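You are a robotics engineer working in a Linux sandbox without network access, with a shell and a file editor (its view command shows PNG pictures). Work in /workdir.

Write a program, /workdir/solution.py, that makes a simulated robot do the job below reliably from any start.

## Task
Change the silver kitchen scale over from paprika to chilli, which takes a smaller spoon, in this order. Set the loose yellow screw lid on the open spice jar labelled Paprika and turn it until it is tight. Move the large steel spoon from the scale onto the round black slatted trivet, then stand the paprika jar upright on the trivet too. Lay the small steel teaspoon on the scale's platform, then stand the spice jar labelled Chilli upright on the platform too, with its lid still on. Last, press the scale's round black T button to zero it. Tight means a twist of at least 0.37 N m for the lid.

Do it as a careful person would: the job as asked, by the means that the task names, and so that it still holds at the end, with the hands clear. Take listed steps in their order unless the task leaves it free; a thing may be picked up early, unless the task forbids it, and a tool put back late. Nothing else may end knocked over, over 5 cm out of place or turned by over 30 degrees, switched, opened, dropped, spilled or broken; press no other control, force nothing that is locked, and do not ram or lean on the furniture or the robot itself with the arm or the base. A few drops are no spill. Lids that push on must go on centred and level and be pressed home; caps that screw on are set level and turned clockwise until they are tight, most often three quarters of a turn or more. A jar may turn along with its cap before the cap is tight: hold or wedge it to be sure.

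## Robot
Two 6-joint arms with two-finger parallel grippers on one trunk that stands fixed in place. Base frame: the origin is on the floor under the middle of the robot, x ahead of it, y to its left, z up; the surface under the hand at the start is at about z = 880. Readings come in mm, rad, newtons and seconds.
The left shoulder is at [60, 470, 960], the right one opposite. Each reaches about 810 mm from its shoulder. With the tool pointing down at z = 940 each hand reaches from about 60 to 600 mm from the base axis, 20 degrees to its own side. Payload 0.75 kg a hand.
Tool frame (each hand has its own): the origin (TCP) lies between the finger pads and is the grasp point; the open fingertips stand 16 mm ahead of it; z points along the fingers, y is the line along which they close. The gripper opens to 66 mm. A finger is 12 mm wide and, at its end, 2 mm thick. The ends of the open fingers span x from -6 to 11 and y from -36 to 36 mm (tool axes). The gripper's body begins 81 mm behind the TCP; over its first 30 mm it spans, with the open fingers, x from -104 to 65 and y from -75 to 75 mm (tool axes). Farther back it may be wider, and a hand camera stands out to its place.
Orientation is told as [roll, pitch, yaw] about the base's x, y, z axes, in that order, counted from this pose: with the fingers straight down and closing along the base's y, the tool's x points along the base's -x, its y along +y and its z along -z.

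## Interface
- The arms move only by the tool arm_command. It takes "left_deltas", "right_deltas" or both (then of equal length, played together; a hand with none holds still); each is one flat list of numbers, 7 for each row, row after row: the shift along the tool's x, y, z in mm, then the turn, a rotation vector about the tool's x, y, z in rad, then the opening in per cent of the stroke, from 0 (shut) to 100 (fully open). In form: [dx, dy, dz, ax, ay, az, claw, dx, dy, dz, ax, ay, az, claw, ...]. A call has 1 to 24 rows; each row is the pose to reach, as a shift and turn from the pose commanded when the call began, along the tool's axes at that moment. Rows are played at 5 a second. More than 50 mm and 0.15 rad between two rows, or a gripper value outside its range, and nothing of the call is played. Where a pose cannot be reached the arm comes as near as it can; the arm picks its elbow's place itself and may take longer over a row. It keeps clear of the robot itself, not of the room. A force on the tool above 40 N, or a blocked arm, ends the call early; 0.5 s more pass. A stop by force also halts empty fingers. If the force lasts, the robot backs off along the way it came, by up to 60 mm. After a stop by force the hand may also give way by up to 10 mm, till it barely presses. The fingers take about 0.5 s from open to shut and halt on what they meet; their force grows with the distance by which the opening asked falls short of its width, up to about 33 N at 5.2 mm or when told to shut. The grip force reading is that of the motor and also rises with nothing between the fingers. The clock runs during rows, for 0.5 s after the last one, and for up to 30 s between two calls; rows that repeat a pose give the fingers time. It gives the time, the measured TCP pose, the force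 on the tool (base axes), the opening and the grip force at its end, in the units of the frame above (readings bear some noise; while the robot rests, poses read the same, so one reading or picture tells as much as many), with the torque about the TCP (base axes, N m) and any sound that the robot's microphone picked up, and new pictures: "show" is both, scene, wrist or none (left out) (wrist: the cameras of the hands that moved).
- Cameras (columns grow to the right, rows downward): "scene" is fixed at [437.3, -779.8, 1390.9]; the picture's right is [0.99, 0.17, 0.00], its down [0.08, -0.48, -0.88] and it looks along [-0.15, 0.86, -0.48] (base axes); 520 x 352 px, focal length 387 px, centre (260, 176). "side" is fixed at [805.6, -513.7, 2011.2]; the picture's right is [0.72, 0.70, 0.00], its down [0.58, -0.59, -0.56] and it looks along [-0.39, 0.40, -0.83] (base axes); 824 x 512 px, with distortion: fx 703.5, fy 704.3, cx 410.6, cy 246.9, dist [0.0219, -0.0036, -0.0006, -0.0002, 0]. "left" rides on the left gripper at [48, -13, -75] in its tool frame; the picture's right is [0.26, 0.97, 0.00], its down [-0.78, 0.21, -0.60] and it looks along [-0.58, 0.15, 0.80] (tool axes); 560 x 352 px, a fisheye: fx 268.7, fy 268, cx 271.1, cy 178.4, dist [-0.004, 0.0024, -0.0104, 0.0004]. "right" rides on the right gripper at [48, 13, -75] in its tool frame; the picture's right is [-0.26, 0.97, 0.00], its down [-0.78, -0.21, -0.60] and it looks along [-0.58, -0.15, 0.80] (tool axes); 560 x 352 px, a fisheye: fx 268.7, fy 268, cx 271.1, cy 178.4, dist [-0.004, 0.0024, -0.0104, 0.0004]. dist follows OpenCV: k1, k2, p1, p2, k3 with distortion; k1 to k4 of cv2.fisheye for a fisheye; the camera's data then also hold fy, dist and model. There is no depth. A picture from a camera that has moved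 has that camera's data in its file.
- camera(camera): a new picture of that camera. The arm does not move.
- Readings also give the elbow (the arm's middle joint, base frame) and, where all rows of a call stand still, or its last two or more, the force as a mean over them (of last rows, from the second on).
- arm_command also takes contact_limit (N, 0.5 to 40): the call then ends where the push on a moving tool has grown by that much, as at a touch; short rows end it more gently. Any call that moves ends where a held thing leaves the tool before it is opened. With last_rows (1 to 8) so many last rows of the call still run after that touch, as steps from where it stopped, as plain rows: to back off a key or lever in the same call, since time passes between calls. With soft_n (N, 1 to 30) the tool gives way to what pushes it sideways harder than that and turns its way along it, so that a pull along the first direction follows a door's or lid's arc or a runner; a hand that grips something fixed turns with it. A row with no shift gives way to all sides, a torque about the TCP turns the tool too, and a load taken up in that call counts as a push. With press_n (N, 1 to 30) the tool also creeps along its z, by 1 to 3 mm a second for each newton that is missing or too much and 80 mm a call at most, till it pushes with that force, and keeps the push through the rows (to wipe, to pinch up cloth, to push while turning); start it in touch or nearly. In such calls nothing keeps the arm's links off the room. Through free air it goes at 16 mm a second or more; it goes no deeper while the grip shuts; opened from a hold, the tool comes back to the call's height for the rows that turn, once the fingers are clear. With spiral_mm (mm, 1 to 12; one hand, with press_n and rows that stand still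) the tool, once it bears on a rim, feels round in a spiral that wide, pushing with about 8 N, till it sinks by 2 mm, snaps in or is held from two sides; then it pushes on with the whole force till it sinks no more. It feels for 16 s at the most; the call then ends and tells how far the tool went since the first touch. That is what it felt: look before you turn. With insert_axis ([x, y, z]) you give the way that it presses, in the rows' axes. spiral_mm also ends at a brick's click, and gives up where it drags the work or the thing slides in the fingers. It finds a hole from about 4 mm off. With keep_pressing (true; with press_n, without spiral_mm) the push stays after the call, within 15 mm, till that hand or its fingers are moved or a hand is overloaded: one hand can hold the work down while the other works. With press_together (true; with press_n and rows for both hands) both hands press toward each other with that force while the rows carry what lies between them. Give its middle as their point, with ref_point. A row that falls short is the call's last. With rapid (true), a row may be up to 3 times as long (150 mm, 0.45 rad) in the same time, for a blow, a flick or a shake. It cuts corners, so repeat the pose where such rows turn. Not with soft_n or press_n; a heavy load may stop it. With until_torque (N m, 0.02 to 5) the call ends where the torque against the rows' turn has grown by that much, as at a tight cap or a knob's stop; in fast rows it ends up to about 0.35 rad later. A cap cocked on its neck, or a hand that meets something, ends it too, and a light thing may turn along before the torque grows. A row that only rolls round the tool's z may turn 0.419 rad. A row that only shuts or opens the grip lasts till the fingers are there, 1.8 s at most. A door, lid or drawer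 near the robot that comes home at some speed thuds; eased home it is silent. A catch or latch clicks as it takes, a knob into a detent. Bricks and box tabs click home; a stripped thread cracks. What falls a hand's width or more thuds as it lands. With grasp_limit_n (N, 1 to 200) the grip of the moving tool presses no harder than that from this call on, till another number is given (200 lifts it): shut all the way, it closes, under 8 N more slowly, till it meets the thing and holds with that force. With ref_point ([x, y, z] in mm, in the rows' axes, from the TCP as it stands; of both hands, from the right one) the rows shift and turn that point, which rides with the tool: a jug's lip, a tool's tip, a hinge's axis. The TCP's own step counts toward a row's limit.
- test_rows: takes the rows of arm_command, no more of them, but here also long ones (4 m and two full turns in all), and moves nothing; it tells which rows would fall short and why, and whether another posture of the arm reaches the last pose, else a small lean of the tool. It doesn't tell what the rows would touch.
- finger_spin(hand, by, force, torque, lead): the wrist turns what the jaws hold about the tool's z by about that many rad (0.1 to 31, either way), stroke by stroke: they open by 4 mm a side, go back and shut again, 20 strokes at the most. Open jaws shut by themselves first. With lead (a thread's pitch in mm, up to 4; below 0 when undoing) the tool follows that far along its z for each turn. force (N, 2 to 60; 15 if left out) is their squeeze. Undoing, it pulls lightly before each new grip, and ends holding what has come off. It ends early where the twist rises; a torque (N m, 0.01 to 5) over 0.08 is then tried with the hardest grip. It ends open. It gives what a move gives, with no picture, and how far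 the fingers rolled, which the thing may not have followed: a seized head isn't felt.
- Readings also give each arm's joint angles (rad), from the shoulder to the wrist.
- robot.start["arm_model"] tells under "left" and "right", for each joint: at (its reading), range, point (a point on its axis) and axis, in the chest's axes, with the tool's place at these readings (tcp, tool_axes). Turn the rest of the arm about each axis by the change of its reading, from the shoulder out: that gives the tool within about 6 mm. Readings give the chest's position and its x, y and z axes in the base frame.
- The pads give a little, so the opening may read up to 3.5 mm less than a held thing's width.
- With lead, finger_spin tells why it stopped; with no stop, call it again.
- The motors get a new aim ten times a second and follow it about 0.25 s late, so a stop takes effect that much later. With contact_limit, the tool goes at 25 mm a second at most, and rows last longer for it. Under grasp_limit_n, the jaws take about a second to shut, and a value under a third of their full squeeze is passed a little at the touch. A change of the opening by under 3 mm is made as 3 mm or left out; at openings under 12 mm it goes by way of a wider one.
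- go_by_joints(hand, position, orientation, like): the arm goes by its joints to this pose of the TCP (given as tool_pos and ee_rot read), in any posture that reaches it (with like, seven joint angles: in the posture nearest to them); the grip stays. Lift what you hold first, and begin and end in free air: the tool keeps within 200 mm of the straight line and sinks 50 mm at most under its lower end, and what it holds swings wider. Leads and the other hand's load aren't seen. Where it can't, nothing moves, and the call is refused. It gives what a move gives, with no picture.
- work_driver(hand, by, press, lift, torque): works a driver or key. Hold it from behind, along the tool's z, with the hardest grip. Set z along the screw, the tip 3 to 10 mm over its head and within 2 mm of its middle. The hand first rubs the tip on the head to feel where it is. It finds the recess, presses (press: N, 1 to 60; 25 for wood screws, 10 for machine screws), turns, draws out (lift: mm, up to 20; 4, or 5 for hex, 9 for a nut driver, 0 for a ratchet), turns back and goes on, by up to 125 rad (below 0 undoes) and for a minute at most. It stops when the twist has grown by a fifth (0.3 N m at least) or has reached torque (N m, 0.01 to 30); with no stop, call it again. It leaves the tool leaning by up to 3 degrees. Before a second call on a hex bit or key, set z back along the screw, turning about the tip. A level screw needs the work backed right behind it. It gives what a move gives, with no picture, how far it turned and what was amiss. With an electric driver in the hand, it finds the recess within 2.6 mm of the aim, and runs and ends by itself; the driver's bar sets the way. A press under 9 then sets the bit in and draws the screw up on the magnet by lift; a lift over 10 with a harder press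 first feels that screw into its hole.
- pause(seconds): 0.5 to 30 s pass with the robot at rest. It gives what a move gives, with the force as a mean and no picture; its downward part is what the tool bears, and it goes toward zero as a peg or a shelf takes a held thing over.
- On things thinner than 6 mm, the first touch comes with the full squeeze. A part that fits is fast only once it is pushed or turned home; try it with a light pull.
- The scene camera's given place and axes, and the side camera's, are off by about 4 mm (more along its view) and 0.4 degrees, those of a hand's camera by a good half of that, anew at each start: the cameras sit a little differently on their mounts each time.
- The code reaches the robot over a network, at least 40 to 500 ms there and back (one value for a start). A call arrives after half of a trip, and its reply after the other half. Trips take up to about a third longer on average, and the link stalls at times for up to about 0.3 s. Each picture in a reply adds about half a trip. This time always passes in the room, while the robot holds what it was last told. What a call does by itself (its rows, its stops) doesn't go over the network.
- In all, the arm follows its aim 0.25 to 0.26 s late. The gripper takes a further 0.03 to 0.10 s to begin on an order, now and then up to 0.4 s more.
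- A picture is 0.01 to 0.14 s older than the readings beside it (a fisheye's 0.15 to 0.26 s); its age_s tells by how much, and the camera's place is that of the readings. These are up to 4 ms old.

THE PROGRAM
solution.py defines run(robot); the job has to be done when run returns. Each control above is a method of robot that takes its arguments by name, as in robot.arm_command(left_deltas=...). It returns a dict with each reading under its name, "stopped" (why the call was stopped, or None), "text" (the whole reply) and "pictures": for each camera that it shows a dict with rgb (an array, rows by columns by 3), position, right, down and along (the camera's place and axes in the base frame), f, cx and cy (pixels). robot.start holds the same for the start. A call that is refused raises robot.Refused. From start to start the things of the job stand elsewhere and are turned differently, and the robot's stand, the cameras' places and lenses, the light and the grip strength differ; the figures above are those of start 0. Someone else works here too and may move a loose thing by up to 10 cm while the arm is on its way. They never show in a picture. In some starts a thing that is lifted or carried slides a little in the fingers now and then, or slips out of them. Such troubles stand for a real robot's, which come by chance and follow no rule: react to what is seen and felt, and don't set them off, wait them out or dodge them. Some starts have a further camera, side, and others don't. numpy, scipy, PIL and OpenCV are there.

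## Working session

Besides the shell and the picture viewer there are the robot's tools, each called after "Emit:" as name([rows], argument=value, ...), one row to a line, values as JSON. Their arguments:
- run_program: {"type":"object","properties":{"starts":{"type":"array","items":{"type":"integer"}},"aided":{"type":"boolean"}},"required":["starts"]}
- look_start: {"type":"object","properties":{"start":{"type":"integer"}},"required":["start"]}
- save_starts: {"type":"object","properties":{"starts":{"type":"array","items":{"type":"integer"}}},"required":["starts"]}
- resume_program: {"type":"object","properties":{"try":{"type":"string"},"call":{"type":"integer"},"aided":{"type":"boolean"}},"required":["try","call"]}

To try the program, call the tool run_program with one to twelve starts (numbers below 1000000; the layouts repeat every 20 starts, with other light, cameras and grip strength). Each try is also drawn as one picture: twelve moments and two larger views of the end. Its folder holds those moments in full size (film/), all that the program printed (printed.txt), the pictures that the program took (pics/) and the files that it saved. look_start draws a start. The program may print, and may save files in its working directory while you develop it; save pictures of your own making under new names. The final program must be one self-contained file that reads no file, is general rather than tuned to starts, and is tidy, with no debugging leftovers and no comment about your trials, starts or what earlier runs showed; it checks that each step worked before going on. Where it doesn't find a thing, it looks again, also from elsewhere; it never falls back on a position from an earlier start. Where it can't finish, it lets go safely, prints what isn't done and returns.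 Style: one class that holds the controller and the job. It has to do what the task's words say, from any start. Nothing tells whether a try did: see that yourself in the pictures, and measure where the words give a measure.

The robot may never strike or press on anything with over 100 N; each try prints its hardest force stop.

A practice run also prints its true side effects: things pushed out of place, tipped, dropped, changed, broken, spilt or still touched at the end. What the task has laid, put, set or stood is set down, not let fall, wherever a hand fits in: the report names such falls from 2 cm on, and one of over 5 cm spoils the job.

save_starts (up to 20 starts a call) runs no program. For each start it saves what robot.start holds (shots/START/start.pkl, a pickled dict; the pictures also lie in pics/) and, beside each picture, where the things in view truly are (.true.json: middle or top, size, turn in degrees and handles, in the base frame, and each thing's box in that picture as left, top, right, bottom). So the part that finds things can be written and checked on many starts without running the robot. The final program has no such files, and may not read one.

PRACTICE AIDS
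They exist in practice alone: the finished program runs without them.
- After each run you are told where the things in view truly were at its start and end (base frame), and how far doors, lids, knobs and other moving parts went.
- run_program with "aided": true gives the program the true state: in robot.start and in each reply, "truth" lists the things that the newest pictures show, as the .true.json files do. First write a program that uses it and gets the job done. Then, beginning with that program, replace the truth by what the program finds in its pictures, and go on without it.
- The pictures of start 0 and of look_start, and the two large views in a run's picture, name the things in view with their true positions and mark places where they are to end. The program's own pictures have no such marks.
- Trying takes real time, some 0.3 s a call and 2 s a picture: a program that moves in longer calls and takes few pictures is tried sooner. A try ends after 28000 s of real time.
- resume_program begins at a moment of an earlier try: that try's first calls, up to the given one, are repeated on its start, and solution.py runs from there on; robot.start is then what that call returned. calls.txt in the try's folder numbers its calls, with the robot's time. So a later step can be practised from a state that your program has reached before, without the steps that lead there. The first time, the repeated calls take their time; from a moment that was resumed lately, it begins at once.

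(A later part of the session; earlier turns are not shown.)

```bash
cd /workdir; cat > summ.py <<'E'
import pickle,json,glob,sys
for i in map(int,sys.argv[1:]):
    s=pickle.load(open(f'shots/{i}/start.pkl','rb'))
    T={}
    for f in glob.glob(f'shots/{i}/pics/*.true.json'):
        for t in json.load(open(f))['things']:
            c=t.get('centre',t.get('top'))
            T[(t['name'],tuple(c))]=t
    print('---',i,list(s['pictures']),s['left_tool_pos'],s['right_tool_pos'],s['chest position'],s['chest axes'][0], 'scene',s['pictures']['scene']['position'],s['pictures']['scene']['f'],s['pictures']['scene']['rgb'].shape, 'sh',s['arm_model']['left']['point'][1])
    for (n,c),t in sorted(T.items()):
        if 'cherry' in n: continue
        print('   ',n,c,t.get('size'),t.get('yaw'),t.get('foot_top_z'),t.get('handles',''))
E
python3 summ.py $(seq 0 19)
```

```text
--- 0 ['scene', 'right', 'left', 'side'] [301.9, 185.3, 1105.9] [282.0, -67.8, 1104.6] [-0.0, -0.1, 960.0] [1.0, -0.0002, 0.0] scene [ 437.3 -779.8 1390.9] 387.1 (352, 520, 3) sh [60.0, 470.0, 0.0]
    kitchen scale (420.0, 150.0, 889.0) [170.0, 220.0, 18.0] -90.0 [880.0, 898.0] 
    kitchen scale pan (438.0, 150.0, 898.0) [146.0, 140.0] -90.0 None 
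    kitchen scale tare button (334.0, 95.0, 899.0) None None None [[334.0, 95.0, 901.0]]
    lid (280.0, 20.0, 889.0) [39.0, 39.0, 18.0] -90.0 [880.0, 898.0] 
    lid (390.0, -106.0, 974.0) [39.0, 39.0, 18.0] -40.0 [965.0, 983.0] 
    spice jar (363.0, 129.0, 948.0) [43.0, 43.0, 100.0] 0.0 [898.0, 998.0] 
    spice jar (390.0, -106.0, 930.0) [43.0, 43.0, 100.0] -40.0 [880.0, 980.0] 
    spoon (412.0, 219.0, 907.0) [189.0, 39.0, 18.0] -2.0 [898.0, 916.0] [[386.0, 220.0, 906.0]]
    steel stone dish (555.0, 390.0, 895.0) [100.0, 98.0, 29.0] -90.0 [880.0, 909.0] 
    teaspoon (252.0, 233.0, 887.0) [140.0, 29.0, 14.0] 103.0 [880.0, 894.0] [[256.0, 214.0, 887.0]]
    trivet (307.0, -252.0, 889.0) [180.0, 180.0, 18.0] -4.0 [880.0, 898.0] 
--- 1 ['scene', 'right', 'left', 'side'] [294.0, 198.0, 1135.1] [288.3, -31.6, 1103.7] [0.0, -0.0, 960.0] [1.0, -0.0002, 0.0] scene [ 399.5 -760.7 1391.2] 395.0 (352, 520, 3) sh [60.0, 470.0, 0.0]
    kitchen scale (420.0, 200.0, 889.0) [170.0, 220.0, 18.0] -90.0 [880.0, 898.0] 
    kitchen scale pan (438.0, 200.0, 898.0) [146.0, 140.0] -90.0 None 
    kitchen scale tare button (334.0, 145.0, 899.0) None None None [[334.0, 145.0, 901.0]]
    lid (280.0, 70.0, 889.0) [39.0, 39.0, 18.0] -90.0 [880.0, 898.0] 
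    lid (376.0, 27.0, 974.0) [39.0, 39.0, 18.0] -174.0 [965.0, 983.0] 
    spice jar (365.0, 162.0, 948.0) [43.0, 43.0, 100.0] -5.0 [898.0, 998.0] 
    spice jar (376.0, 27.0, 930.0) [43.0, 43.0, 100.0] -174.0 [880.0, 980.0] 
    spoon (430.0, 250.0, 907.0) [189.0, 39.0, 18.0] 0.0 [898.0, 916.0] [[404.0, 250.0, 906.0]]
    steel stone dish (555.0, 440.0, 895.0) [100.0, 98.0, 29.0] -90.0 [880.0, 909.0] 
    teaspoon (232.0, 216.0, 887.0) [140.0, 29.0, 14.0] 63.0 [880.0, 894.0] [[223.0, 199.0, 887.0]]
    trivet (324.0, -179.0, 889.0) [180.0, 180.0, 18.0] 59.0 [880.0, 898.0] 
--- 2 ['scene', 'right', 'left', 'side'] [340.8, 243.4, 1105.6] [300.2, -469.9, 1158.0] [0.0, -0.1, 960.1] [1.0, 0.0, 0.0] scene [-698.8  740.2 1296. ] 483.6 (352, 520, 3) sh [60.0, 470.0, 0.0]
    kitchen scale (420.0, 200.0, 889.0) [170.0, 220.0, 18.0] -90.0 [880.0, 898.0] 
    kitchen scale pan (438.0, 200.0, 898.0) [146.0, 140.0] -90.0 None 
    kitchen scale tare button (334.0, 145.0, 899.0) None None None [[334.0, 145.0, 901.0]]
    lid (280.0, 70.0, 889.0) [39.0, 39.0, 18.0] -90.0 [880.0, 898.0] 
    spice jar (304.0, -130.0, 930.0) [43.0, 43.0, 100.0] -100.0 [880.0, 980.0] 
    spice jar (390.0, 174.0, 948.0) [43.0, 43.0, 100.0] -134.0 [898.0, 998.0] 
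    spoon (489.0, 210.0, 907.0) [189.0, 39.0, 18.0] 107.0 [898.0, 916.0] [[497.0, 185.0, 906.0]]
    steel stone dish (555.0, 440.0, 895.0) [100.0, 98.0, 29.0] -90.0 [880.0, 909.0] 
    teaspoon (233.0, 329.0, 887.0) [140.0, 29.0, 14.0] -82.0 [880.0, 894.0] [[230.0, 348.0, 887.0]]
    trivet (335.0, -283.0, 889.0) [180.0, 180.0, 18.0] -103.0 [880.0, 898.0] 
--- 3 ['scene', 'right', 'left', 'side'] [359.9, 294.5, 1106.2] [279.4, -79.2, 1104.4] [-0.1, -0.0, 960.1] [1.0, -0.0002, 0.0] scene [-313.8  562.4 1225.1] 479.2 (352, 520, 3) sh [60.0, 470.0, 0.0]
    kitchen scale (420.0, 200.0, 889.0) [170.0, 220.0, 18.0] -90.0 [880.0, 898.0] 
    kitchen scale pan (438.0, 200.0, 898.0) [146.0, 140.0] -90.0 None 
    kitchen scale tare button (334.0, 145.0, 899.0) None None None [[334.0, 145.0, 901.0]]
    lid (258.0, -35.0, 974.0) [39.0, 39.0, 18.0] -79.0 [965.0, 983.0] 
    lid (280.0, 70.0, 889.0) [39.0, 39.0, 18.0] -90.0 [880.0, 898.0] 
    spice jar (258.0, -35.0, 930.0) [43.0, 43.0, 100.0] -79.0 [880.0, 980.0] 
    spice jar (430.0, 143.0, 948.0) [43.0, 43.0, 100.0] -59.0 [898.0, 998.0] 
    spoon (408.0, 248.0, 907.0) [189.0, 39.0, 18.0] 9.0 [898.0, 916.0] [[382.0, 243.0, 906.0]]
    steel stone dish (555.0, 440.0, 895.0) [100.0, 98.0, 29.0] -90.0 [880.0, 909.0] 
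    teaspoon (241.0, 238.0, 887.0) [140.0, 29.0, 14.0] 130.0 [880.0, 894.0] [[253.0, 223.0, 887.0]]
    trivet (303.0, -264.0, 889.0) [180.0, 180.0, 18.0] 106.0 [880.0, 898.0] 
--- 4 ['scene', 'right', 'left', 'side'] [335.4, 250.0, 1106.2] [287.8, -36.0, 1104.3] [0.1, 0.0, 960.0] [1.0, -0.0002, 0.0] scene [-667.3  548.  1510.5] 483.6 (352, 520, 3) sh [60.0, 470.0, 0.0]
    kitchen scale (420.0, 200.0, 889.0) [170.0, 220.0, 18.0] -90.0 [880.0, 898.0] 
    kitchen scale pan (438.0, 200.0, 898.0) [146.0, 140.0] -90.0 None 
    kitchen scale tare button (334.0, 145.0, 899.0) None None None [[334.0, 145.0, 901.0]]
    lid (280.0, 70.0, 889.0) [39.0, 39.0, 18.0] -90.0 [880.0, 898.0] 
    lid (389.0, 72.0, 974.0) [39.0, 39.0, 18.0] -164.0 [965.0, 983.0] 
    spice jar (389.0, 72.0, 930.0) [43.0, 43.0, 100.0] -164.0 [880.0, 980.0] 
    spice jar (409.0, 171.0, 948.0) [43.0, 43.0, 100.0] 63.0 [898.0, 998.0] 
    spoon (430.0, 250.0, 907.0) [189.0, 39.0, 18.0] 0.0 [898.0, 916.0] [[404.0, 250.0, 906.0]]
    steel stone dish (555.0, 440.0, 895.0) [100.0, 98.0, 29.0] -90.0 [880.0, 909.0] 
    teaspoon (244.0, 213.0, 887.0) [140.0, 29.0, 14.0] -94.0 [880.0, 894.0] [[245.0, 232.0, 887.0]]
    trivet (348.0, -258.0, 889.0) [180.0, 180.0, 18.0] -98.0 [880.0, 898.0] 
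--- 5 ['scene', 'right', 'left', 'side'] [328.0, 259.8, 1106.1] [300.7, -470.1, 1158.0] [0.3, -0.2, 959.9] [1.0, 0.0, 0.0] scene [ 744.9 -795.1 1368. ] 483.6 (352, 520, 3) sh [60.0, 470.0, 0.0]
    beef short rib (456.0, -717.0, 907.0) [167.0, 54.0, 46.0] 10.0 [884.0, 930.0] 
    beef short rib (470.0, -800.0, 907.0) [166.0, 54.0, 46.0] 12.0 [884.0, 930.0] 
    kitchen scale (420.0, 200.0, 889.0) [170.0, 220.0, 18.0] -90.0 [880.0, 898.0] 
    kitchen scale pan (438.0, 200.0, 898.0) [146.0, 140.0] -90.0 None 
    kitchen scale tare button (334.0, 145.0, 899.0) None None None [[334.0, 145.0, 901.0]]
    lid (280.0, 70.0, 889.0) [39.0, 39.0, 18.0] -90.0 [880.0, 898.0] 
    lid (295.0, -13.0, 974.0) [39.0, 39.0, 18.0] 112.0 [965.0, 983.0] 
    lime (650.0, -394.0, 924.0) [62.0, 54.0, 53.0] -87.0 [889.0, 960.0] 
    lime (664.0, -471.0, 925.0) [58.0, 57.0, 55.0] -90.0 [891.0, 960.0] 
    spice jar (295.0, -13.0, 930.0) [43.0, 43.0, 100.0] 112.0 [880.0, 980.0] 
    spice jar (362.0, 177.0, 948.0) [43.0, 43.0, 100.0] -35.0 [898.0, 998.0] 
    spoon (487.0, 194.0, 907.0) [189.0, 39.0, 18.0] 93.0 [898.0, 916.0] [[489.0, 168.0, 906.0]]
    steel stone dish (555.0, 440.0, 895.0) [100.0, 98.0, 29.0] -90.0 [880.0, 909.0] 
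    teaspoon (253.0, 174.0, 887.0) [140.0, 29.0, 14.0] -111.0 [880.0, 894.0] [[260.0, 192.0, 887.0]]
    trivet (283.0, -200.0, 889.0) [180.0, 180.0, 18.0] -20.0 [880.0, 898.0] 
--- 6 ['scene', 'right', 'left', 'side'] [333.5, 304.1, 1105.7] [300.7, -470.0, 1158.0] [-0.1, 0.0, 960.1] [1.0, 0.0, 0.0] scene [-333.6  534.2 1410.9] 483.6 (352, 520, 3) sh [60.0, 470.0, 0.0]
    beef short rib (456.0, -667.0, 907.0) [167.0, 54.0, 46.0] 10.0 [884.0, 930.0] 
    beef short rib (470.0, -750.0, 907.0) [166.0, 54.0, 46.0] 12.0 [884.0, 930.0] 
    kitchen scale (420.0, 250.0, 889.0) [170.0, 220.0, 18.0] -90.0 [880.0, 898.0] 
    kitchen scale pan (438.0, 250.0, 898.0) [146.0, 140.0] -90.0 None 
    kitchen scale tare button (334.0, 195.0, 899.0) None None None [[334.0, 195.0, 901.0]]
    lid (280.0, 120.0, 889.0) [39.0, 39.0, 18.0] -90.0 [880.0, 898.0] 
    lid (428.0, 14.0, 974.0) [39.0, 39.0, 18.0] 17.0 [965.0, 983.0] 
    lime (664.0, -421.0, 925.0) [58.0, 57.0, 55.0] -90.0 [891.0, 960.0] 
    parsley bunch (700.0, -641.0, 1077.0) [243.0, 235.0, 349.0] -90.0 [903.0, 1252.0] 
    spice jar (417.0, 188.0, 948.0) [43.0, 43.0, 100.0] -62.0 [898.0, 998.0] 
    spice jar (428.0, 14.0, 930.0) [43.0, 43.0, 100.0] 17.0 [880.0, 980.0] 
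    spoon (422.0, 282.0, 907.0) [189.0, 39.0, 18.0] -167.0 [898.0, 916.0] [[448.0, 288.0, 906.0]]
    steel stone dish (555.0, 490.0, 895.0) [100.0, 98.0, 29.0] -90.0 [880.0, 909.0] 
    teaspoon (267.0, 312.0, 887.0) [140.0, 29.0, 14.0] 99.0 [880.0, 894.0] [[270.0, 293.0, 887.0]]
    trivet (280.0, -186.0, 889.0) [180.0, 180.0, 18.0] -89.0 [880.0, 898.0] 
    white enamel dish (470.0, -750.0, 902.0) [290.0, 200.0, 45.0] -78.0 [880.0, 925.0] 
--- 7 ['scene', 'right', 'left', 'side'] [288.1, 304.1, 1175.9] [300.3, -470.1, 1158.6] [-0.1, 0.1, 959.9] [1.0, 0.0, 0.0] scene [1149.4  -55.7 1257.2] 444.9 (352, 520, 3) sh [60.0, 470.0, 0.0]
    beef short rib (456.0, -667.0, 907.0) [167.0, 54.0, 46.0] 10.0 [884.0, 930.0] 
    beef short rib (470.0, -750.0, 907.0) [166.0, 54.0, 46.0] 12.0 [884.0, 930.0] 
    kitchen scale (420.0, 250.0, 889.0) [170.0, 220.0, 18.0] -90.0 [880.0, 898.0] 
    kitchen scale pan (438.0, 250.0, 898.0) [146.0, 140.0] -90.0 None 
    kitchen scale tare button (334.0, 195.0, 899.0) None None None [[334.0, 195.0, 901.0]]
    lid (280.0, 120.0, 889.0) [39.0, 39.0, 18.0] -90.0 [880.0, 898.0] 
    lid (407.0, 67.0, 974.0) [39.0, 39.0, 18.0] 10.0 [965.0, 983.0] 
    lime (664.0, -421.0, 925.0) [58.0, 57.0, 55.0] -90.0 [891.0, 960.0] 
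    parsley bunch (700.0, -641.0, 1077.0) [243.0, 235.0, 349.0] -90.0 [903.0, 1252.0] 
    spice jar (379.0, 209.0, 948.0) [43.0, 43.0, 100.0] 153.0 [898.0, 998.0] 
    spice jar (407.0, 67.0, 930.0) [43.0, 43.0, 100.0] 10.0 [880.0, 980.0] 
    spoon (408.0, 277.0, 907.0) [189.0, 39.0, 18.0] -1.0 [898.0, 916.0] [[382.0, 278.0, 906.0]]
    steel stone dish (555.0, 490.0, 895.0) [100.0, 98.0, 29.0] -90.0 [880.0, 909.0] 
    teaspoon (230.0, 260.0, 887.0) [140.0, 29.0, 14.0] -87.0 [880.0, 894.0] [[229.0, 279.0, 887.0]]
    trivet (326.0, -109.0, 889.0) [180.0, 180.0, 18.0] -5.0 [880.0, 898.0] 
    white enamel dish (470.0, -750.0, 902.0) [290.0, 200.0, 45.0] -78.0 [880.0, 925.0] 
--- 8 ['scene', 'right', 'left', 'side'] [325.2, 304.0, 1149.3] [300.2, -469.8, 1158.1] [0.1, -0.0, 960.1] [1.0, 0.0, 0.0] scene [ 545.2  797.6 1408. ] 482.8 (352, 520, 3) sh [60.0, 470.0, 0.0]
    beef short rib (456.0, -667.0, 907.0) [167.0, 54.0, 46.0] 10.0 [884.0, 930.0] 
    beef short rib (470.0, -750.0, 907.0) [166.0, 54.0, 46.0] 12.0 [884.0, 930.0] 
    kitchen scale (420.0, 250.0, 889.0) [170.0, 220.0, 18.0] -90.0 [880.0, 898.0] 
    kitchen scale pan (438.0, 250.0, 898.0) [146.0, 140.0] -90.0 None 
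    kitchen scale tare button (334.0, 195.0, 899.0) None None None [[334.0, 195.0, 901.0]]
    lid (280.0, 120.0, 889.0) [39.0, 39.0, 18.0] -90.0 [880.0, 898.0] 
    lid (302.0, -30.0, 974.0) [39.0, 39.0, 18.0] 71.0 [965.0, 983.0] 
    lime (664.0, -421.0, 925.0) [58.0, 57.0, 55.0] -90.0 [891.0, 960.0] 
    parsley bunch (700.0, -641.0, 1077.0) [243.0, 235.0, 349.0] -90.0 [903.0, 1252.0] 
    spice jar (302.0, -30.0, 930.0) [43.0, 43.0, 100.0] 71.0 [880.0, 980.0] 
    spice jar (365.0, 201.0, 948.0) [43.0, 43.0, 100.0] 76.0 [898.0, 998.0] 
    spoon (421.0, 290.0, 907.0) [189.0, 39.0, 18.0] -161.0 [898.0, 916.0] [[446.0, 299.0, 906.0]]
    steel stone dish (555.0, 490.0, 895.0) [100.0, 98.0, 29.0] -90.0 [880.0, 909.0] 
    teaspoon (254.0, 346.0, 887.0) [140.0, 29.0, 14.0] 70.0 [880.0, 894.0] [[248.0, 328.0, 887.0]]
    trivet (291.0, -241.0, 889.0) [180.0, 180.0, 18.0] 74.0 [880.0, 898.0] 
    white enamel dish (470.0, -750.0, 902.0) [290.0, 200.0, 45.0] -78.0 [880.0, 925.0] 
--- 9 ['scene', 'right', 'left', 'side'] [288.2, 206.0, 1138.4] [288.9, -31.7, 1104.4] [-0.0, 0.1, 959.9] [1.0, 0.0, 0.0] scene [ 394.6 -769.5 1181.7] 462.0 (352, 520, 3) sh [60.0, 470.0, 0.0]
    kitchen scale (420.0, 200.0, 889.0) [170.0, 220.0, 18.0] -90.0 [880.0, 898.0] 
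    kitchen scale pan (438.0, 200.0, 898.0) [146.0, 140.0] -90.0 None 
    kitchen scale tare button (334.0, 145.0, 899.0) None None None [[334.0, 145.0, 901.0]]
    lid (225.0, -19.0, 974.0) [39.0, 39.0, 18.0] -154.0 [965.0, 983.0] 
    lid (280.0, 70.0, 889.0) [39.0, 39.0, 18.0] -90.0 [880.0, 898.0] 
    spice jar (225.0, -19.0, 930.0) [43.0, 43.0, 100.0] -154.0 [880.0, 980.0] 
    spice jar (402.0, 164.0, 948.0) [43.0, 43.0, 100.0] -13.0 [898.0, 998.0] 
    spoon (430.0, 250.0, 907.0) [189.0, 39.0, 18.0] 0.0 [898.0, 916.0] [[404.0, 250.0, 906.0]]
    steel stone dish (555.0, 440.0, 895.0) [100.0, 98.0, 29.0] -90.0 [880.0, 909.0] 
    teaspoon (260.0, 240.0, 887.0) [140.0, 29.0, 14.0] -70.0 [880.0, 894.0] [[253.0, 258.0, 887.0]]
    trivet (269.0, -179.0, 889.0) [180.0, 180.0, 18.0] 92.0 [880.0, 898.0] 
--- 10 ['scene', 'right', 'left', 'side'] [352.7, 302.9, 1126.1] [284.7, -56.1, 1104.0] [-0.0, 0.0, 960.1] [1.0, -0.0002, 0.0] scene [1398.3 -526.7 1323.7] 483.6 (352, 520, 3) sh [60.0, 470.0, 0.0]
    kitchen scale (470.0, 200.0, 889.0) [170.0, 220.0, 18.0] -90.0 [880.0, 898.0] 
    kitchen scale pan (488.0, 200.0, 898.0) [146.0, 140.0] -90.0 None 
    kitchen scale tare button (384.0, 145.0, 899.0) None None None [[384.0, 145.0, 901.0]]
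    lid (330.0, 70.0, 889.0) [39.0, 39.0, 18.0] -90.0 [880.0, 898.0] 
    lid (350.0, -59.0, 974.0) [39.0, 39.0, 18.0] 111.0 [965.0, 983.0] 
    spice jar (350.0, -59.0, 930.0) [43.0, 43.0, 100.0] 111.0 [880.0, 980.0] 
    spice jar (473.0, 197.0, 948.0) [43.0, 43.0, 100.0] 86.0 [898.0, 998.0] 
    spoon (471.0, 266.0, 907.0) [189.0, 39.0, 18.0] 175.0 [898.0, 916.0] [[497.0, 264.0, 906.0]]
    steel stone dish (605.0, 440.0, 895.0) [100.0, 98.0, 29.0] -90.0 [880.0, 909.0] 
    teaspoon (291.0, 238.0, 887.0) [140.0, 29.0, 14.0] -76.0 [880.0, 894.0] [[286.0, 257.0, 887.0]]
    trivet (386.0, -241.0, 889.0) [180.0, 180.0, 18.0] -71.0 [880.0, 898.0] 
--- 11 ['scene', 'right', 'left', 'side'] [311.8, 169.0, 1105.8] [283.4, -64.1, 1103.9] [0.0, 0.2, 960.0] [1.0, -0.0002, 0.0] scene [ 478.5  712.  1404.1] 483.6 (352, 520, 3) sh [60.0, 470.0, 0.0]
    kitchen scale (470.0, 150.0, 889.0) [170.0, 220.0, 18.0] -90.0 [880.0, 898.0] 
    kitchen scale pan (488.0, 150.0, 898.0) [146.0, 140.0] -90.0 None 
    kitchen scale tare button (384.0, 95.0, 899.0) None None None [[384.0, 95.0, 901.0]]
    lid (330.0, 20.0, 889.0) [39.0, 39.0, 18.0] -90.0 [880.0, 898.0] 
    lid (436.0, -46.0, 974.0) [39.0, 39.0, 18.0] 86.0 [965.0, 983.0] 
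    spice jar (414.0, 113.0, 948.0) [43.0, 43.0, 100.0] 44.0 [898.0, 998.0] 
    spice jar (436.0, -46.0, 930.0) [43.0, 43.0, 100.0] 86.0 [880.0, 980.0] 
    spoon (520.0, 151.0, 907.0) [189.0, 39.0, 18.0] 114.0 [898.0, 916.0] [[531.0, 127.0, 906.0]]
    steel stone dish (605.0, 390.0, 895.0) [100.0, 98.0, 29.0] -90.0 [880.0, 909.0] 
    teaspoon (303.0, 199.0, 887.0) [140.0, 29.0, 14.0] -114.0 [880.0, 894.0] [[311.0, 217.0, 887.0]]
    trivet (375.0, -212.0, 889.0) [180.0, 180.0, 18.0] -109.0 [880.0, 898.0] 
--- 12 ['scene', 'right', 'left', 'side'] [316.0, 274.5, 1106.2] [288.5, -32.9, 1103.8] [-0.1, 0.1, 959.6] [1.0, -0.0002, 0.0] scene [-393.6  386.7 1379.1] 483.6 (352, 520, 3) sh [60.0, 470.0, 0.0]
    kitchen scale (420.0, 200.0, 889.0) [170.0, 220.0, 18.0] -90.0 [880.0, 898.0] 
    kitchen scale pan (438.0, 200.0, 898.0) [146.0, 140.0] -90.0 None 
    kitchen scale tare button (334.0, 145.0, 899.0) None None None [[334.0, 145.0, 901.0]]
    lid (271.0, -54.0, 974.0) [39.0, 39.0, 18.0] 18.0 [965.0, 983.0] 
    lid (280.0, 70.0, 889.0) [39.0, 39.0, 18.0] -90.0 [880.0, 898.0] 
    spice jar (271.0, -54.0, 930.0) [43.0, 43.0, 100.0] 18.0 [880.0, 980.0] 
    spice jar (422.0, 176.0, 948.0) [43.0, 43.0, 100.0] -49.0 [898.0, 998.0] 
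    spoon (430.0, 250.0, 907.0) [189.0, 39.0, 18.0] 0.0 [898.0, 916.0] [[404.0, 250.0, 906.0]]
    steel stone dish (555.0, 440.0, 895.0) [100.0, 98.0, 29.0] -90.0 [880.0, 909.0] 
    teaspoon (240.0, 188.0, 887.0) [140.0, 29.0, 14.0] -111.0 [880.0, 894.0] [[247.0, 206.0, 887.0]]
    trivet (400.0, -220.0, 889.0) [180.0, 180.0, 18.0] -90.0 [880.0, 898.0] 
--- 13 ['scene', 'right', 'left', 'side'] [300.4, 187.3, 1105.6] [300.4, -469.5, 1158.2] [-0.0, 0.1, 959.9] [1.0, 0.0, 0.0] scene [ 185.3 1116.7 1246.6] 483.6 (352, 520, 3) sh [60.0, 470.0, 0.0]
    beef short rib (456.0, -717.0, 907.0) [167.0, 54.0, 46.0] 10.0 [884.0, 930.0] 
    kitchen scale (420.0, 200.0, 889.0) [170.0, 220.0, 18.0] -90.0 [880.0, 898.0] 
    kitchen scale pan (438.0, 200.0, 898.0) [146.0, 140.0] -90.0 None 
    kitchen scale tare button (334.0, 145.0, 899.0) None None None [[334.0, 145.0, 901.0]]
    lid (280.0, 70.0, 889.0) [39.0, 39.0, 18.0] -90.0 [880.0, 898.0] 
    lid (291.0, -29.0, 974.0) [39.0, 39.0, 18.0] 134.0 [965.0, 983.0] 
    lime (650.0, -394.0, 924.0) [62.0, 54.0, 53.0] -87.0 [889.0, 960.0] 
    spice jar (291.0, -29.0, 930.0) [43.0, 43.0, 100.0] 134.0 [880.0, 980.0] 
    spice jar (431.0, 137.0, 948.0) [43.0, 43.0, 100.0] 170.0 [898.0, 998.0] 
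    spoon (451.0, 254.0, 907.0) [189.0, 39.0, 18.0] 13.0 [898.0, 916.0] [[425.0, 248.0, 906.0]]
    steel stone dish (555.0, 440.0, 895.0) [100.0, 98.0, 29.0] -90.0 [880.0, 909.0] 
    teaspoon (270.0, 200.0, 887.0) [140.0, 29.0, 14.0] -90.0 [880.0, 894.0] [[270.0, 219.0, 887.0]]
    trivet (340.0, -188.0, 889.0) [180.0, 180.0, 18.0] 13.0 [880.0, 898.0] 
--- 14 ['scene', 'right', 'left', 'side'] [350.5, 352.5, 1106.7] [300.4, -469.7, 1158.2] [-0.1, 0.0, 959.9] [1.0, 0.0, 0.0] scene [ 871.6  516.3 1414.4] 424.3 (352, 520, 3) sh [60.0, 470.0, 0.0]
    beef short rib (456.0, -667.0, 907.0) [167.0, 54.0, 46.0] 10.0 [884.0, 930.0] 
    beef short rib (470.0, -750.0, 907.0) [166.0, 54.0, 46.0] 12.0 [884.0, 930.0] 
    kitchen scale (420.0, 250.0, 889.0) [170.0, 220.0, 18.0] -90.0 [880.0, 898.0] 
    kitchen scale pan (438.0, 250.0, 898.0) [146.0, 140.0] -90.0 None 
    kitchen scale tare button (334.0, 195.0, 899.0) None None None [[334.0, 195.0, 901.0]]
    lid (280.0, 120.0, 889.0) [39.0, 39.0, 18.0] -90.0 [880.0, 898.0] 
    lid (373.0, -33.0, 974.0) [39.0, 39.0, 18.0] 178.0 [965.0, 983.0] 
    lime (664.0, -421.0, 925.0) [58.0, 57.0, 55.0] -90.0 [891.0, 960.0] 
    parsley bunch (700.0, -641.0, 1077.0) [243.0, 235.0, 349.0] -90.0 [903.0, 1252.0] 
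    spice jar (373.0, -33.0, 930.0) [43.0, 43.0, 100.0] 178.0 [880.0, 980.0] 
    spice jar (435.0, 191.0, 948.0) [43.0, 43.0, 100.0] 156.0 [898.0, 998.0] 
    spoon (430.0, 300.0, 907.0) [189.0, 39.0, 18.0] 0.0 [898.0, 916.0] [[404.0, 300.0, 906.0]]
    steel stone dish (555.0, 490.0, 895.0) [100.0, 98.0, 29.0] -90.0 [880.0, 909.0] 
    teaspoon (249.0, 254.0, 887.0) [140.0, 29.0, 14.0] 109.0 [880.0, 894.0] [[255.0, 236.0, 887.0]]
    trivet (350.0, -210.0, 889.0) [180.0, 180.0, 18.0] 172.0 [880.0, 898.0] 
    white enamel dish (470.0, -750.0, 902.0) [290.0, 200.0, 45.0] -78.0 [880.0, 925.0] 
--- 15 ['scene', 'right', 'left', 'side'] [341.2, 301.1, 1106.1] [286.9, -42.5, 1104.1] [0.1, 0.1, 959.8] [1.0, -0.0002, 0.0] scene [  182.9 -1064.2  1421.7] 483.6 (352, 520, 3) sh [60.0, 470.0, 0.0]
    kitchen scale (420.0, 200.0, 889.0) [170.0, 220.0, 18.0] -90.0 [880.0, 898.0] 
    kitchen scale pan (438.0, 200.0, 898.0) [146.0, 140.0] -90.0 None 
    kitchen scale tare button (334.0, 145.0, 899.0) None None None [[334.0, 145.0, 901.0]]
    lid (280.0, 70.0, 889.0) [39.0, 39.0, 18.0] -90.0 [880.0, 898.0] 
    lid (424.0, 8.0, 974.0) [39.0, 39.0, 18.0] -13.0 [965.0, 983.0] 
    spice jar (374.0, 159.0, 948.0) [43.0, 43.0, 100.0] 121.0 [898.0, 998.0] 
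    spice jar (424.0, 8.0, 930.0) [43.0, 43.0, 100.0] -13.0 [880.0, 980.0] 
    spoon (427.0, 233.0, 907.0) [189.0, 39.0, 18.0] 8.0 [898.0, 916.0] [[401.0, 229.0, 906.0]]
    steel stone dish (555.0, 440.0, 895.0) [100.0, 98.0, 29.0] -90.0 [880.0, 909.0] 
    teaspoon (225.0, 171.0, 887.0) [140.0, 29.0, 14.0] 86.0 [880.0, 894.0] [[224.0, 152.0, 887.0]]
    trivet (293.0, -157.0, 889.0) [180.0, 180.0, 18.0] -172.0 [880.0, 898.0] 
--- 16 ['scene', 'right', 'left', 'side'] [295.3, 196.7, 1105.7] [282.4, -66.2, 1104.7] [-0.1, -0.0, 959.9] [1.0, 0.0, 0.0] scene [1092.7  101.6 1215.8] 483.6 (352, 520, 3) sh [60.0, 470.0, 0.0]
    kitchen scale (420.0, 150.0, 889.0) [170.0, 220.0, 18.0] -90.0 [880.0, 898.0] 
    kitchen scale pan (438.0, 150.0, 898.0) [146.0, 140.0] -90.0 None 
    kitchen scale tare button (334.0, 95.0, 899.0) None None None [[334.0, 95.0, 901.0]]
    lid (239.0, -110.0, 974.0) [39.0, 39.0, 18.0] 53.0 [965.0, 983.0] 
    lid (280.0, 20.0, 889.0) [39.0, 39.0, 18.0] -90.0 [880.0, 898.0] 
    spice jar (239.0, -110.0, 930.0) [43.0, 43.0, 100.0] 53.0 [880.0, 980.0] 
    spice jar (444.0, 124.0, 948.0) [43.0, 43.0, 100.0] 144.0 [898.0, 998.0] 
    spoon (430.0, 200.0, 907.0) [189.0, 39.0, 18.0] 0.0 [898.0, 916.0] [[404.0, 200.0, 906.0]]
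    steel stone dish (555.0, 390.0, 895.0) [100.0, 98.0, 29.0] -90.0 [880.0, 909.0] 
    teaspoon (229.0, 181.0, 887.0) [140.0, 29.0, 14.0] 85.0 [880.0, 894.0] [[228.0, 162.0, 887.0]]
    trivet (355.0, -281.0, 889.0) [180.0, 180.0, 18.0] 2.0 [880.0, 898.0] 
--- 17 ['scene', 'right', 'left', 'side'] [295.4, 196.4, 1136.4] [288.1, -36.2, 1103.9] [-0.1, 0.1, 959.9] [1.0, -0.0002, 0.0] scene [ 771.2 -634.9 1404.6] 407.9 (352, 520, 3) sh [60.0, 470.0, 0.0]
    kitchen scale (420.0, 200.0, 889.0) [170.0, 220.0, 18.0] -90.0 [880.0, 898.0] 
    kitchen scale pan (438.0, 200.0, 898.0) [146.0, 140.0] -90.0 None 
    kitchen scale tare button (334.0, 145.0, 899.0) None None None [[334.0, 145.0, 901.0]]
    lid (280.0, 70.0, 889.0) [39.0, 39.0, 18.0] -90.0 [880.0, 898.0] 
    lid (336.0, -52.0, 974.0) [39.0, 39.0, 18.0] 77.0 [965.0, 983.0] 
    spice jar (336.0, -52.0, 930.0) [43.0, 43.0, 100.0] 77.0 [880.0, 980.0] 
    spice jar (377.0, 133.0, 948.0) [43.0, 43.0, 100.0] -8.0 [898.0, 998.0] 
    spoon (430.0, 250.0, 907.0) [189.0, 39.0, 18.0] 0.0 [898.0, 916.0] [[404.0, 250.0, 906.0]]
    steel stone dish (555.0, 440.0, 895.0) [100.0, 98.0, 29.0] -90.0 [880.0, 909.0] 
    teaspoon (270.0, 200.0, 887.0) [140.0, 29.0, 14.0] -90.0 [880.0, 894.0] [[270.0, 219.0, 887.0]]
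    trivet (293.0, -240.0, 889.0) [180.0, 180.0, 18.0] 76.0 [880.0, 898.0] 
--- 18 ['scene', 'right', 'left', 'side'] [303.1, 288.9, 1162.3] [300.8, -470.4, 1157.7] [0.1, -0.2, 960.0] [1.0, 0.0, 0.0] scene [ -13.2 -898.4 1202.6] 483.6 (352, 520, 3) sh [60.0, 470.0, 0.0]
    beef short rib (456.0, -667.0, 907.0) [167.0, 54.0, 46.0] 10.0 [884.0, 930.0] 
    beef short rib (470.0, -750.0, 907.0) [166.0, 54.0, 46.0] 12.0 [884.0, 930.0] 
    kitchen scale (420.0, 250.0, 889.0) [170.0, 220.0, 18.0] -90.0 [880.0, 898.0] 
    kitchen scale pan (438.0, 250.0, 898.0) [146.0, 140.0] -90.0 None 
    kitchen scale tare button (334.0, 195.0, 899.0) None None None [[334.0, 195.0, 901.0]]
    lid (280.0, 120.0, 889.0) [39.0, 39.0, 18.0] -90.0 [880.0, 898.0] 
    lid (355.0, 50.0, 974.0) [39.0, 39.0, 18.0] -64.0 [965.0, 983.0] 
    spice jar (355.0, 50.0, 930.0) [43.0, 43.0, 100.0] -64.0 [880.0, 980.0] 
    spice jar (385.0, 209.0, 948.0) [43.0, 43.0, 100.0] -153.0 [898.0, 998.0] 
    spoon (430.0, 300.0, 907.0) [189.0, 39.0, 18.0] 0.0 [898.0, 916.0] [[404.0, 300.0, 906.0]]
    steel stone dish (555.0, 490.0, 895.0) [100.0, 98.0, 29.0] -90.0 [880.0, 909.0] 
    teaspoon (237.0, 364.0, 887.0) [140.0, 29.0, 14.0] 104.0 [880.0, 894.0] [[242.0, 345.0, 887.0]]
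    trivet (331.0, -267.0, 889.0) [180.0, 180.0, 18.0] 8.0 [880.0, 898.0] 
--- 19 ['scene', 'right', 'left', 'side'] [289.8, 203.8, 1105.7] [288.1, -39.2, 1104.2] [0.1, -0.0, 959.9] [1.0, -0.0002, 0.0] scene [  429.5 -1094.9  1524.9] 483.6 (352, 520, 3) sh [60.0, 470.0, 0.0]
    kitchen scale (420.0, 200.0, 889.0) [170.0, 220.0, 18.0] -90.0 [880.0, 898.0] 
    kitchen scale pan (438.0, 200.0, 898.0) [146.0, 140.0] -90.0 None 
    kitchen scale tare button (334.0, 145.0, 899.0) None None None [[334.0, 145.0, 901.0]]
    lid (280.0, 70.0, 889.0) [39.0, 39.0, 18.0] -90.0 [880.0, 898.0] 
    lid (396.0, 59.0, 974.0) [39.0, 39.0, 18.0] -52.0 [965.0, 983.0] 
    spice jar (396.0, 59.0, 930.0) [43.0, 43.0, 100.0] -52.0 [880.0, 980.0] 
    spice jar (433.0, 149.0, 948.0) [43.0, 43.0, 100.0] 143.0 [898.0, 998.0] 
    spoon (447.0, 262.0, 907.0) [189.0, 39.0, 18.0] -2.0 [898.0, 916.0] [[421.0, 263.0, 906.0]]
    steel stone dish (555.0, 440.0, 895.0) [100.0, 98.0, 29.0] -90.0 [880.0, 909.0] 
    teaspoon (231.0, 204.0, 887.0) [140.0, 29.0, 14.0] 76.0 [880.0, 894.0] [[226.0, 185.0, 887.0]]
    trivet (317.0, -179.0, 889.0) [180.0, 180.0, 18.0] 52.0 [880.0, 898.0] 
```

```bash
cd /workdir; mkdir -p tmp; cat > mont.py <<'E'
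import pickle,cv2,numpy as np,sys
cam=sys.argv[1]; ids=list(map(int,sys.argv[3:])); cols=int(sys.argv[2])
ims=[]
for i in ids:
    s=pickle.load(open(f'shots/{i}/start.pkl','rb'))
    if cam not in s['pictures']: continue
    im=s['pictures'][cam]['rgb'][:,:,::-1].copy()
    cv2.putText(im,str(i),(5,20),0,0.7,(0,255,255),2)
    ims.append(im)
H=max(i.shape[0] for i in ims);W=max(i.shape[1] for i in ims)
rows=(len(ims)+cols-1)//cols
M=np.zeros((rows*H,cols*W,3),np.uint8)
for k,im in enumerate(ims): M[k//cols*H:k//cols*H+im.shape[0],k%cols*W:k%cols*W+im.shape[1]]=im
cv2.imwrite(f'tmp/m_{cam}.png',M)
E
python3 mont.py scene 3 0 1 2 3 4 5 6 7 8 9 10 11; python3 mont.py left 3 0 1 2 3 4 5 6 7 8 9 10 11; python3 mont.py right 3 0 1 2 3 4 5 6 7 8 9 10 11
```

```text
(no output)
```

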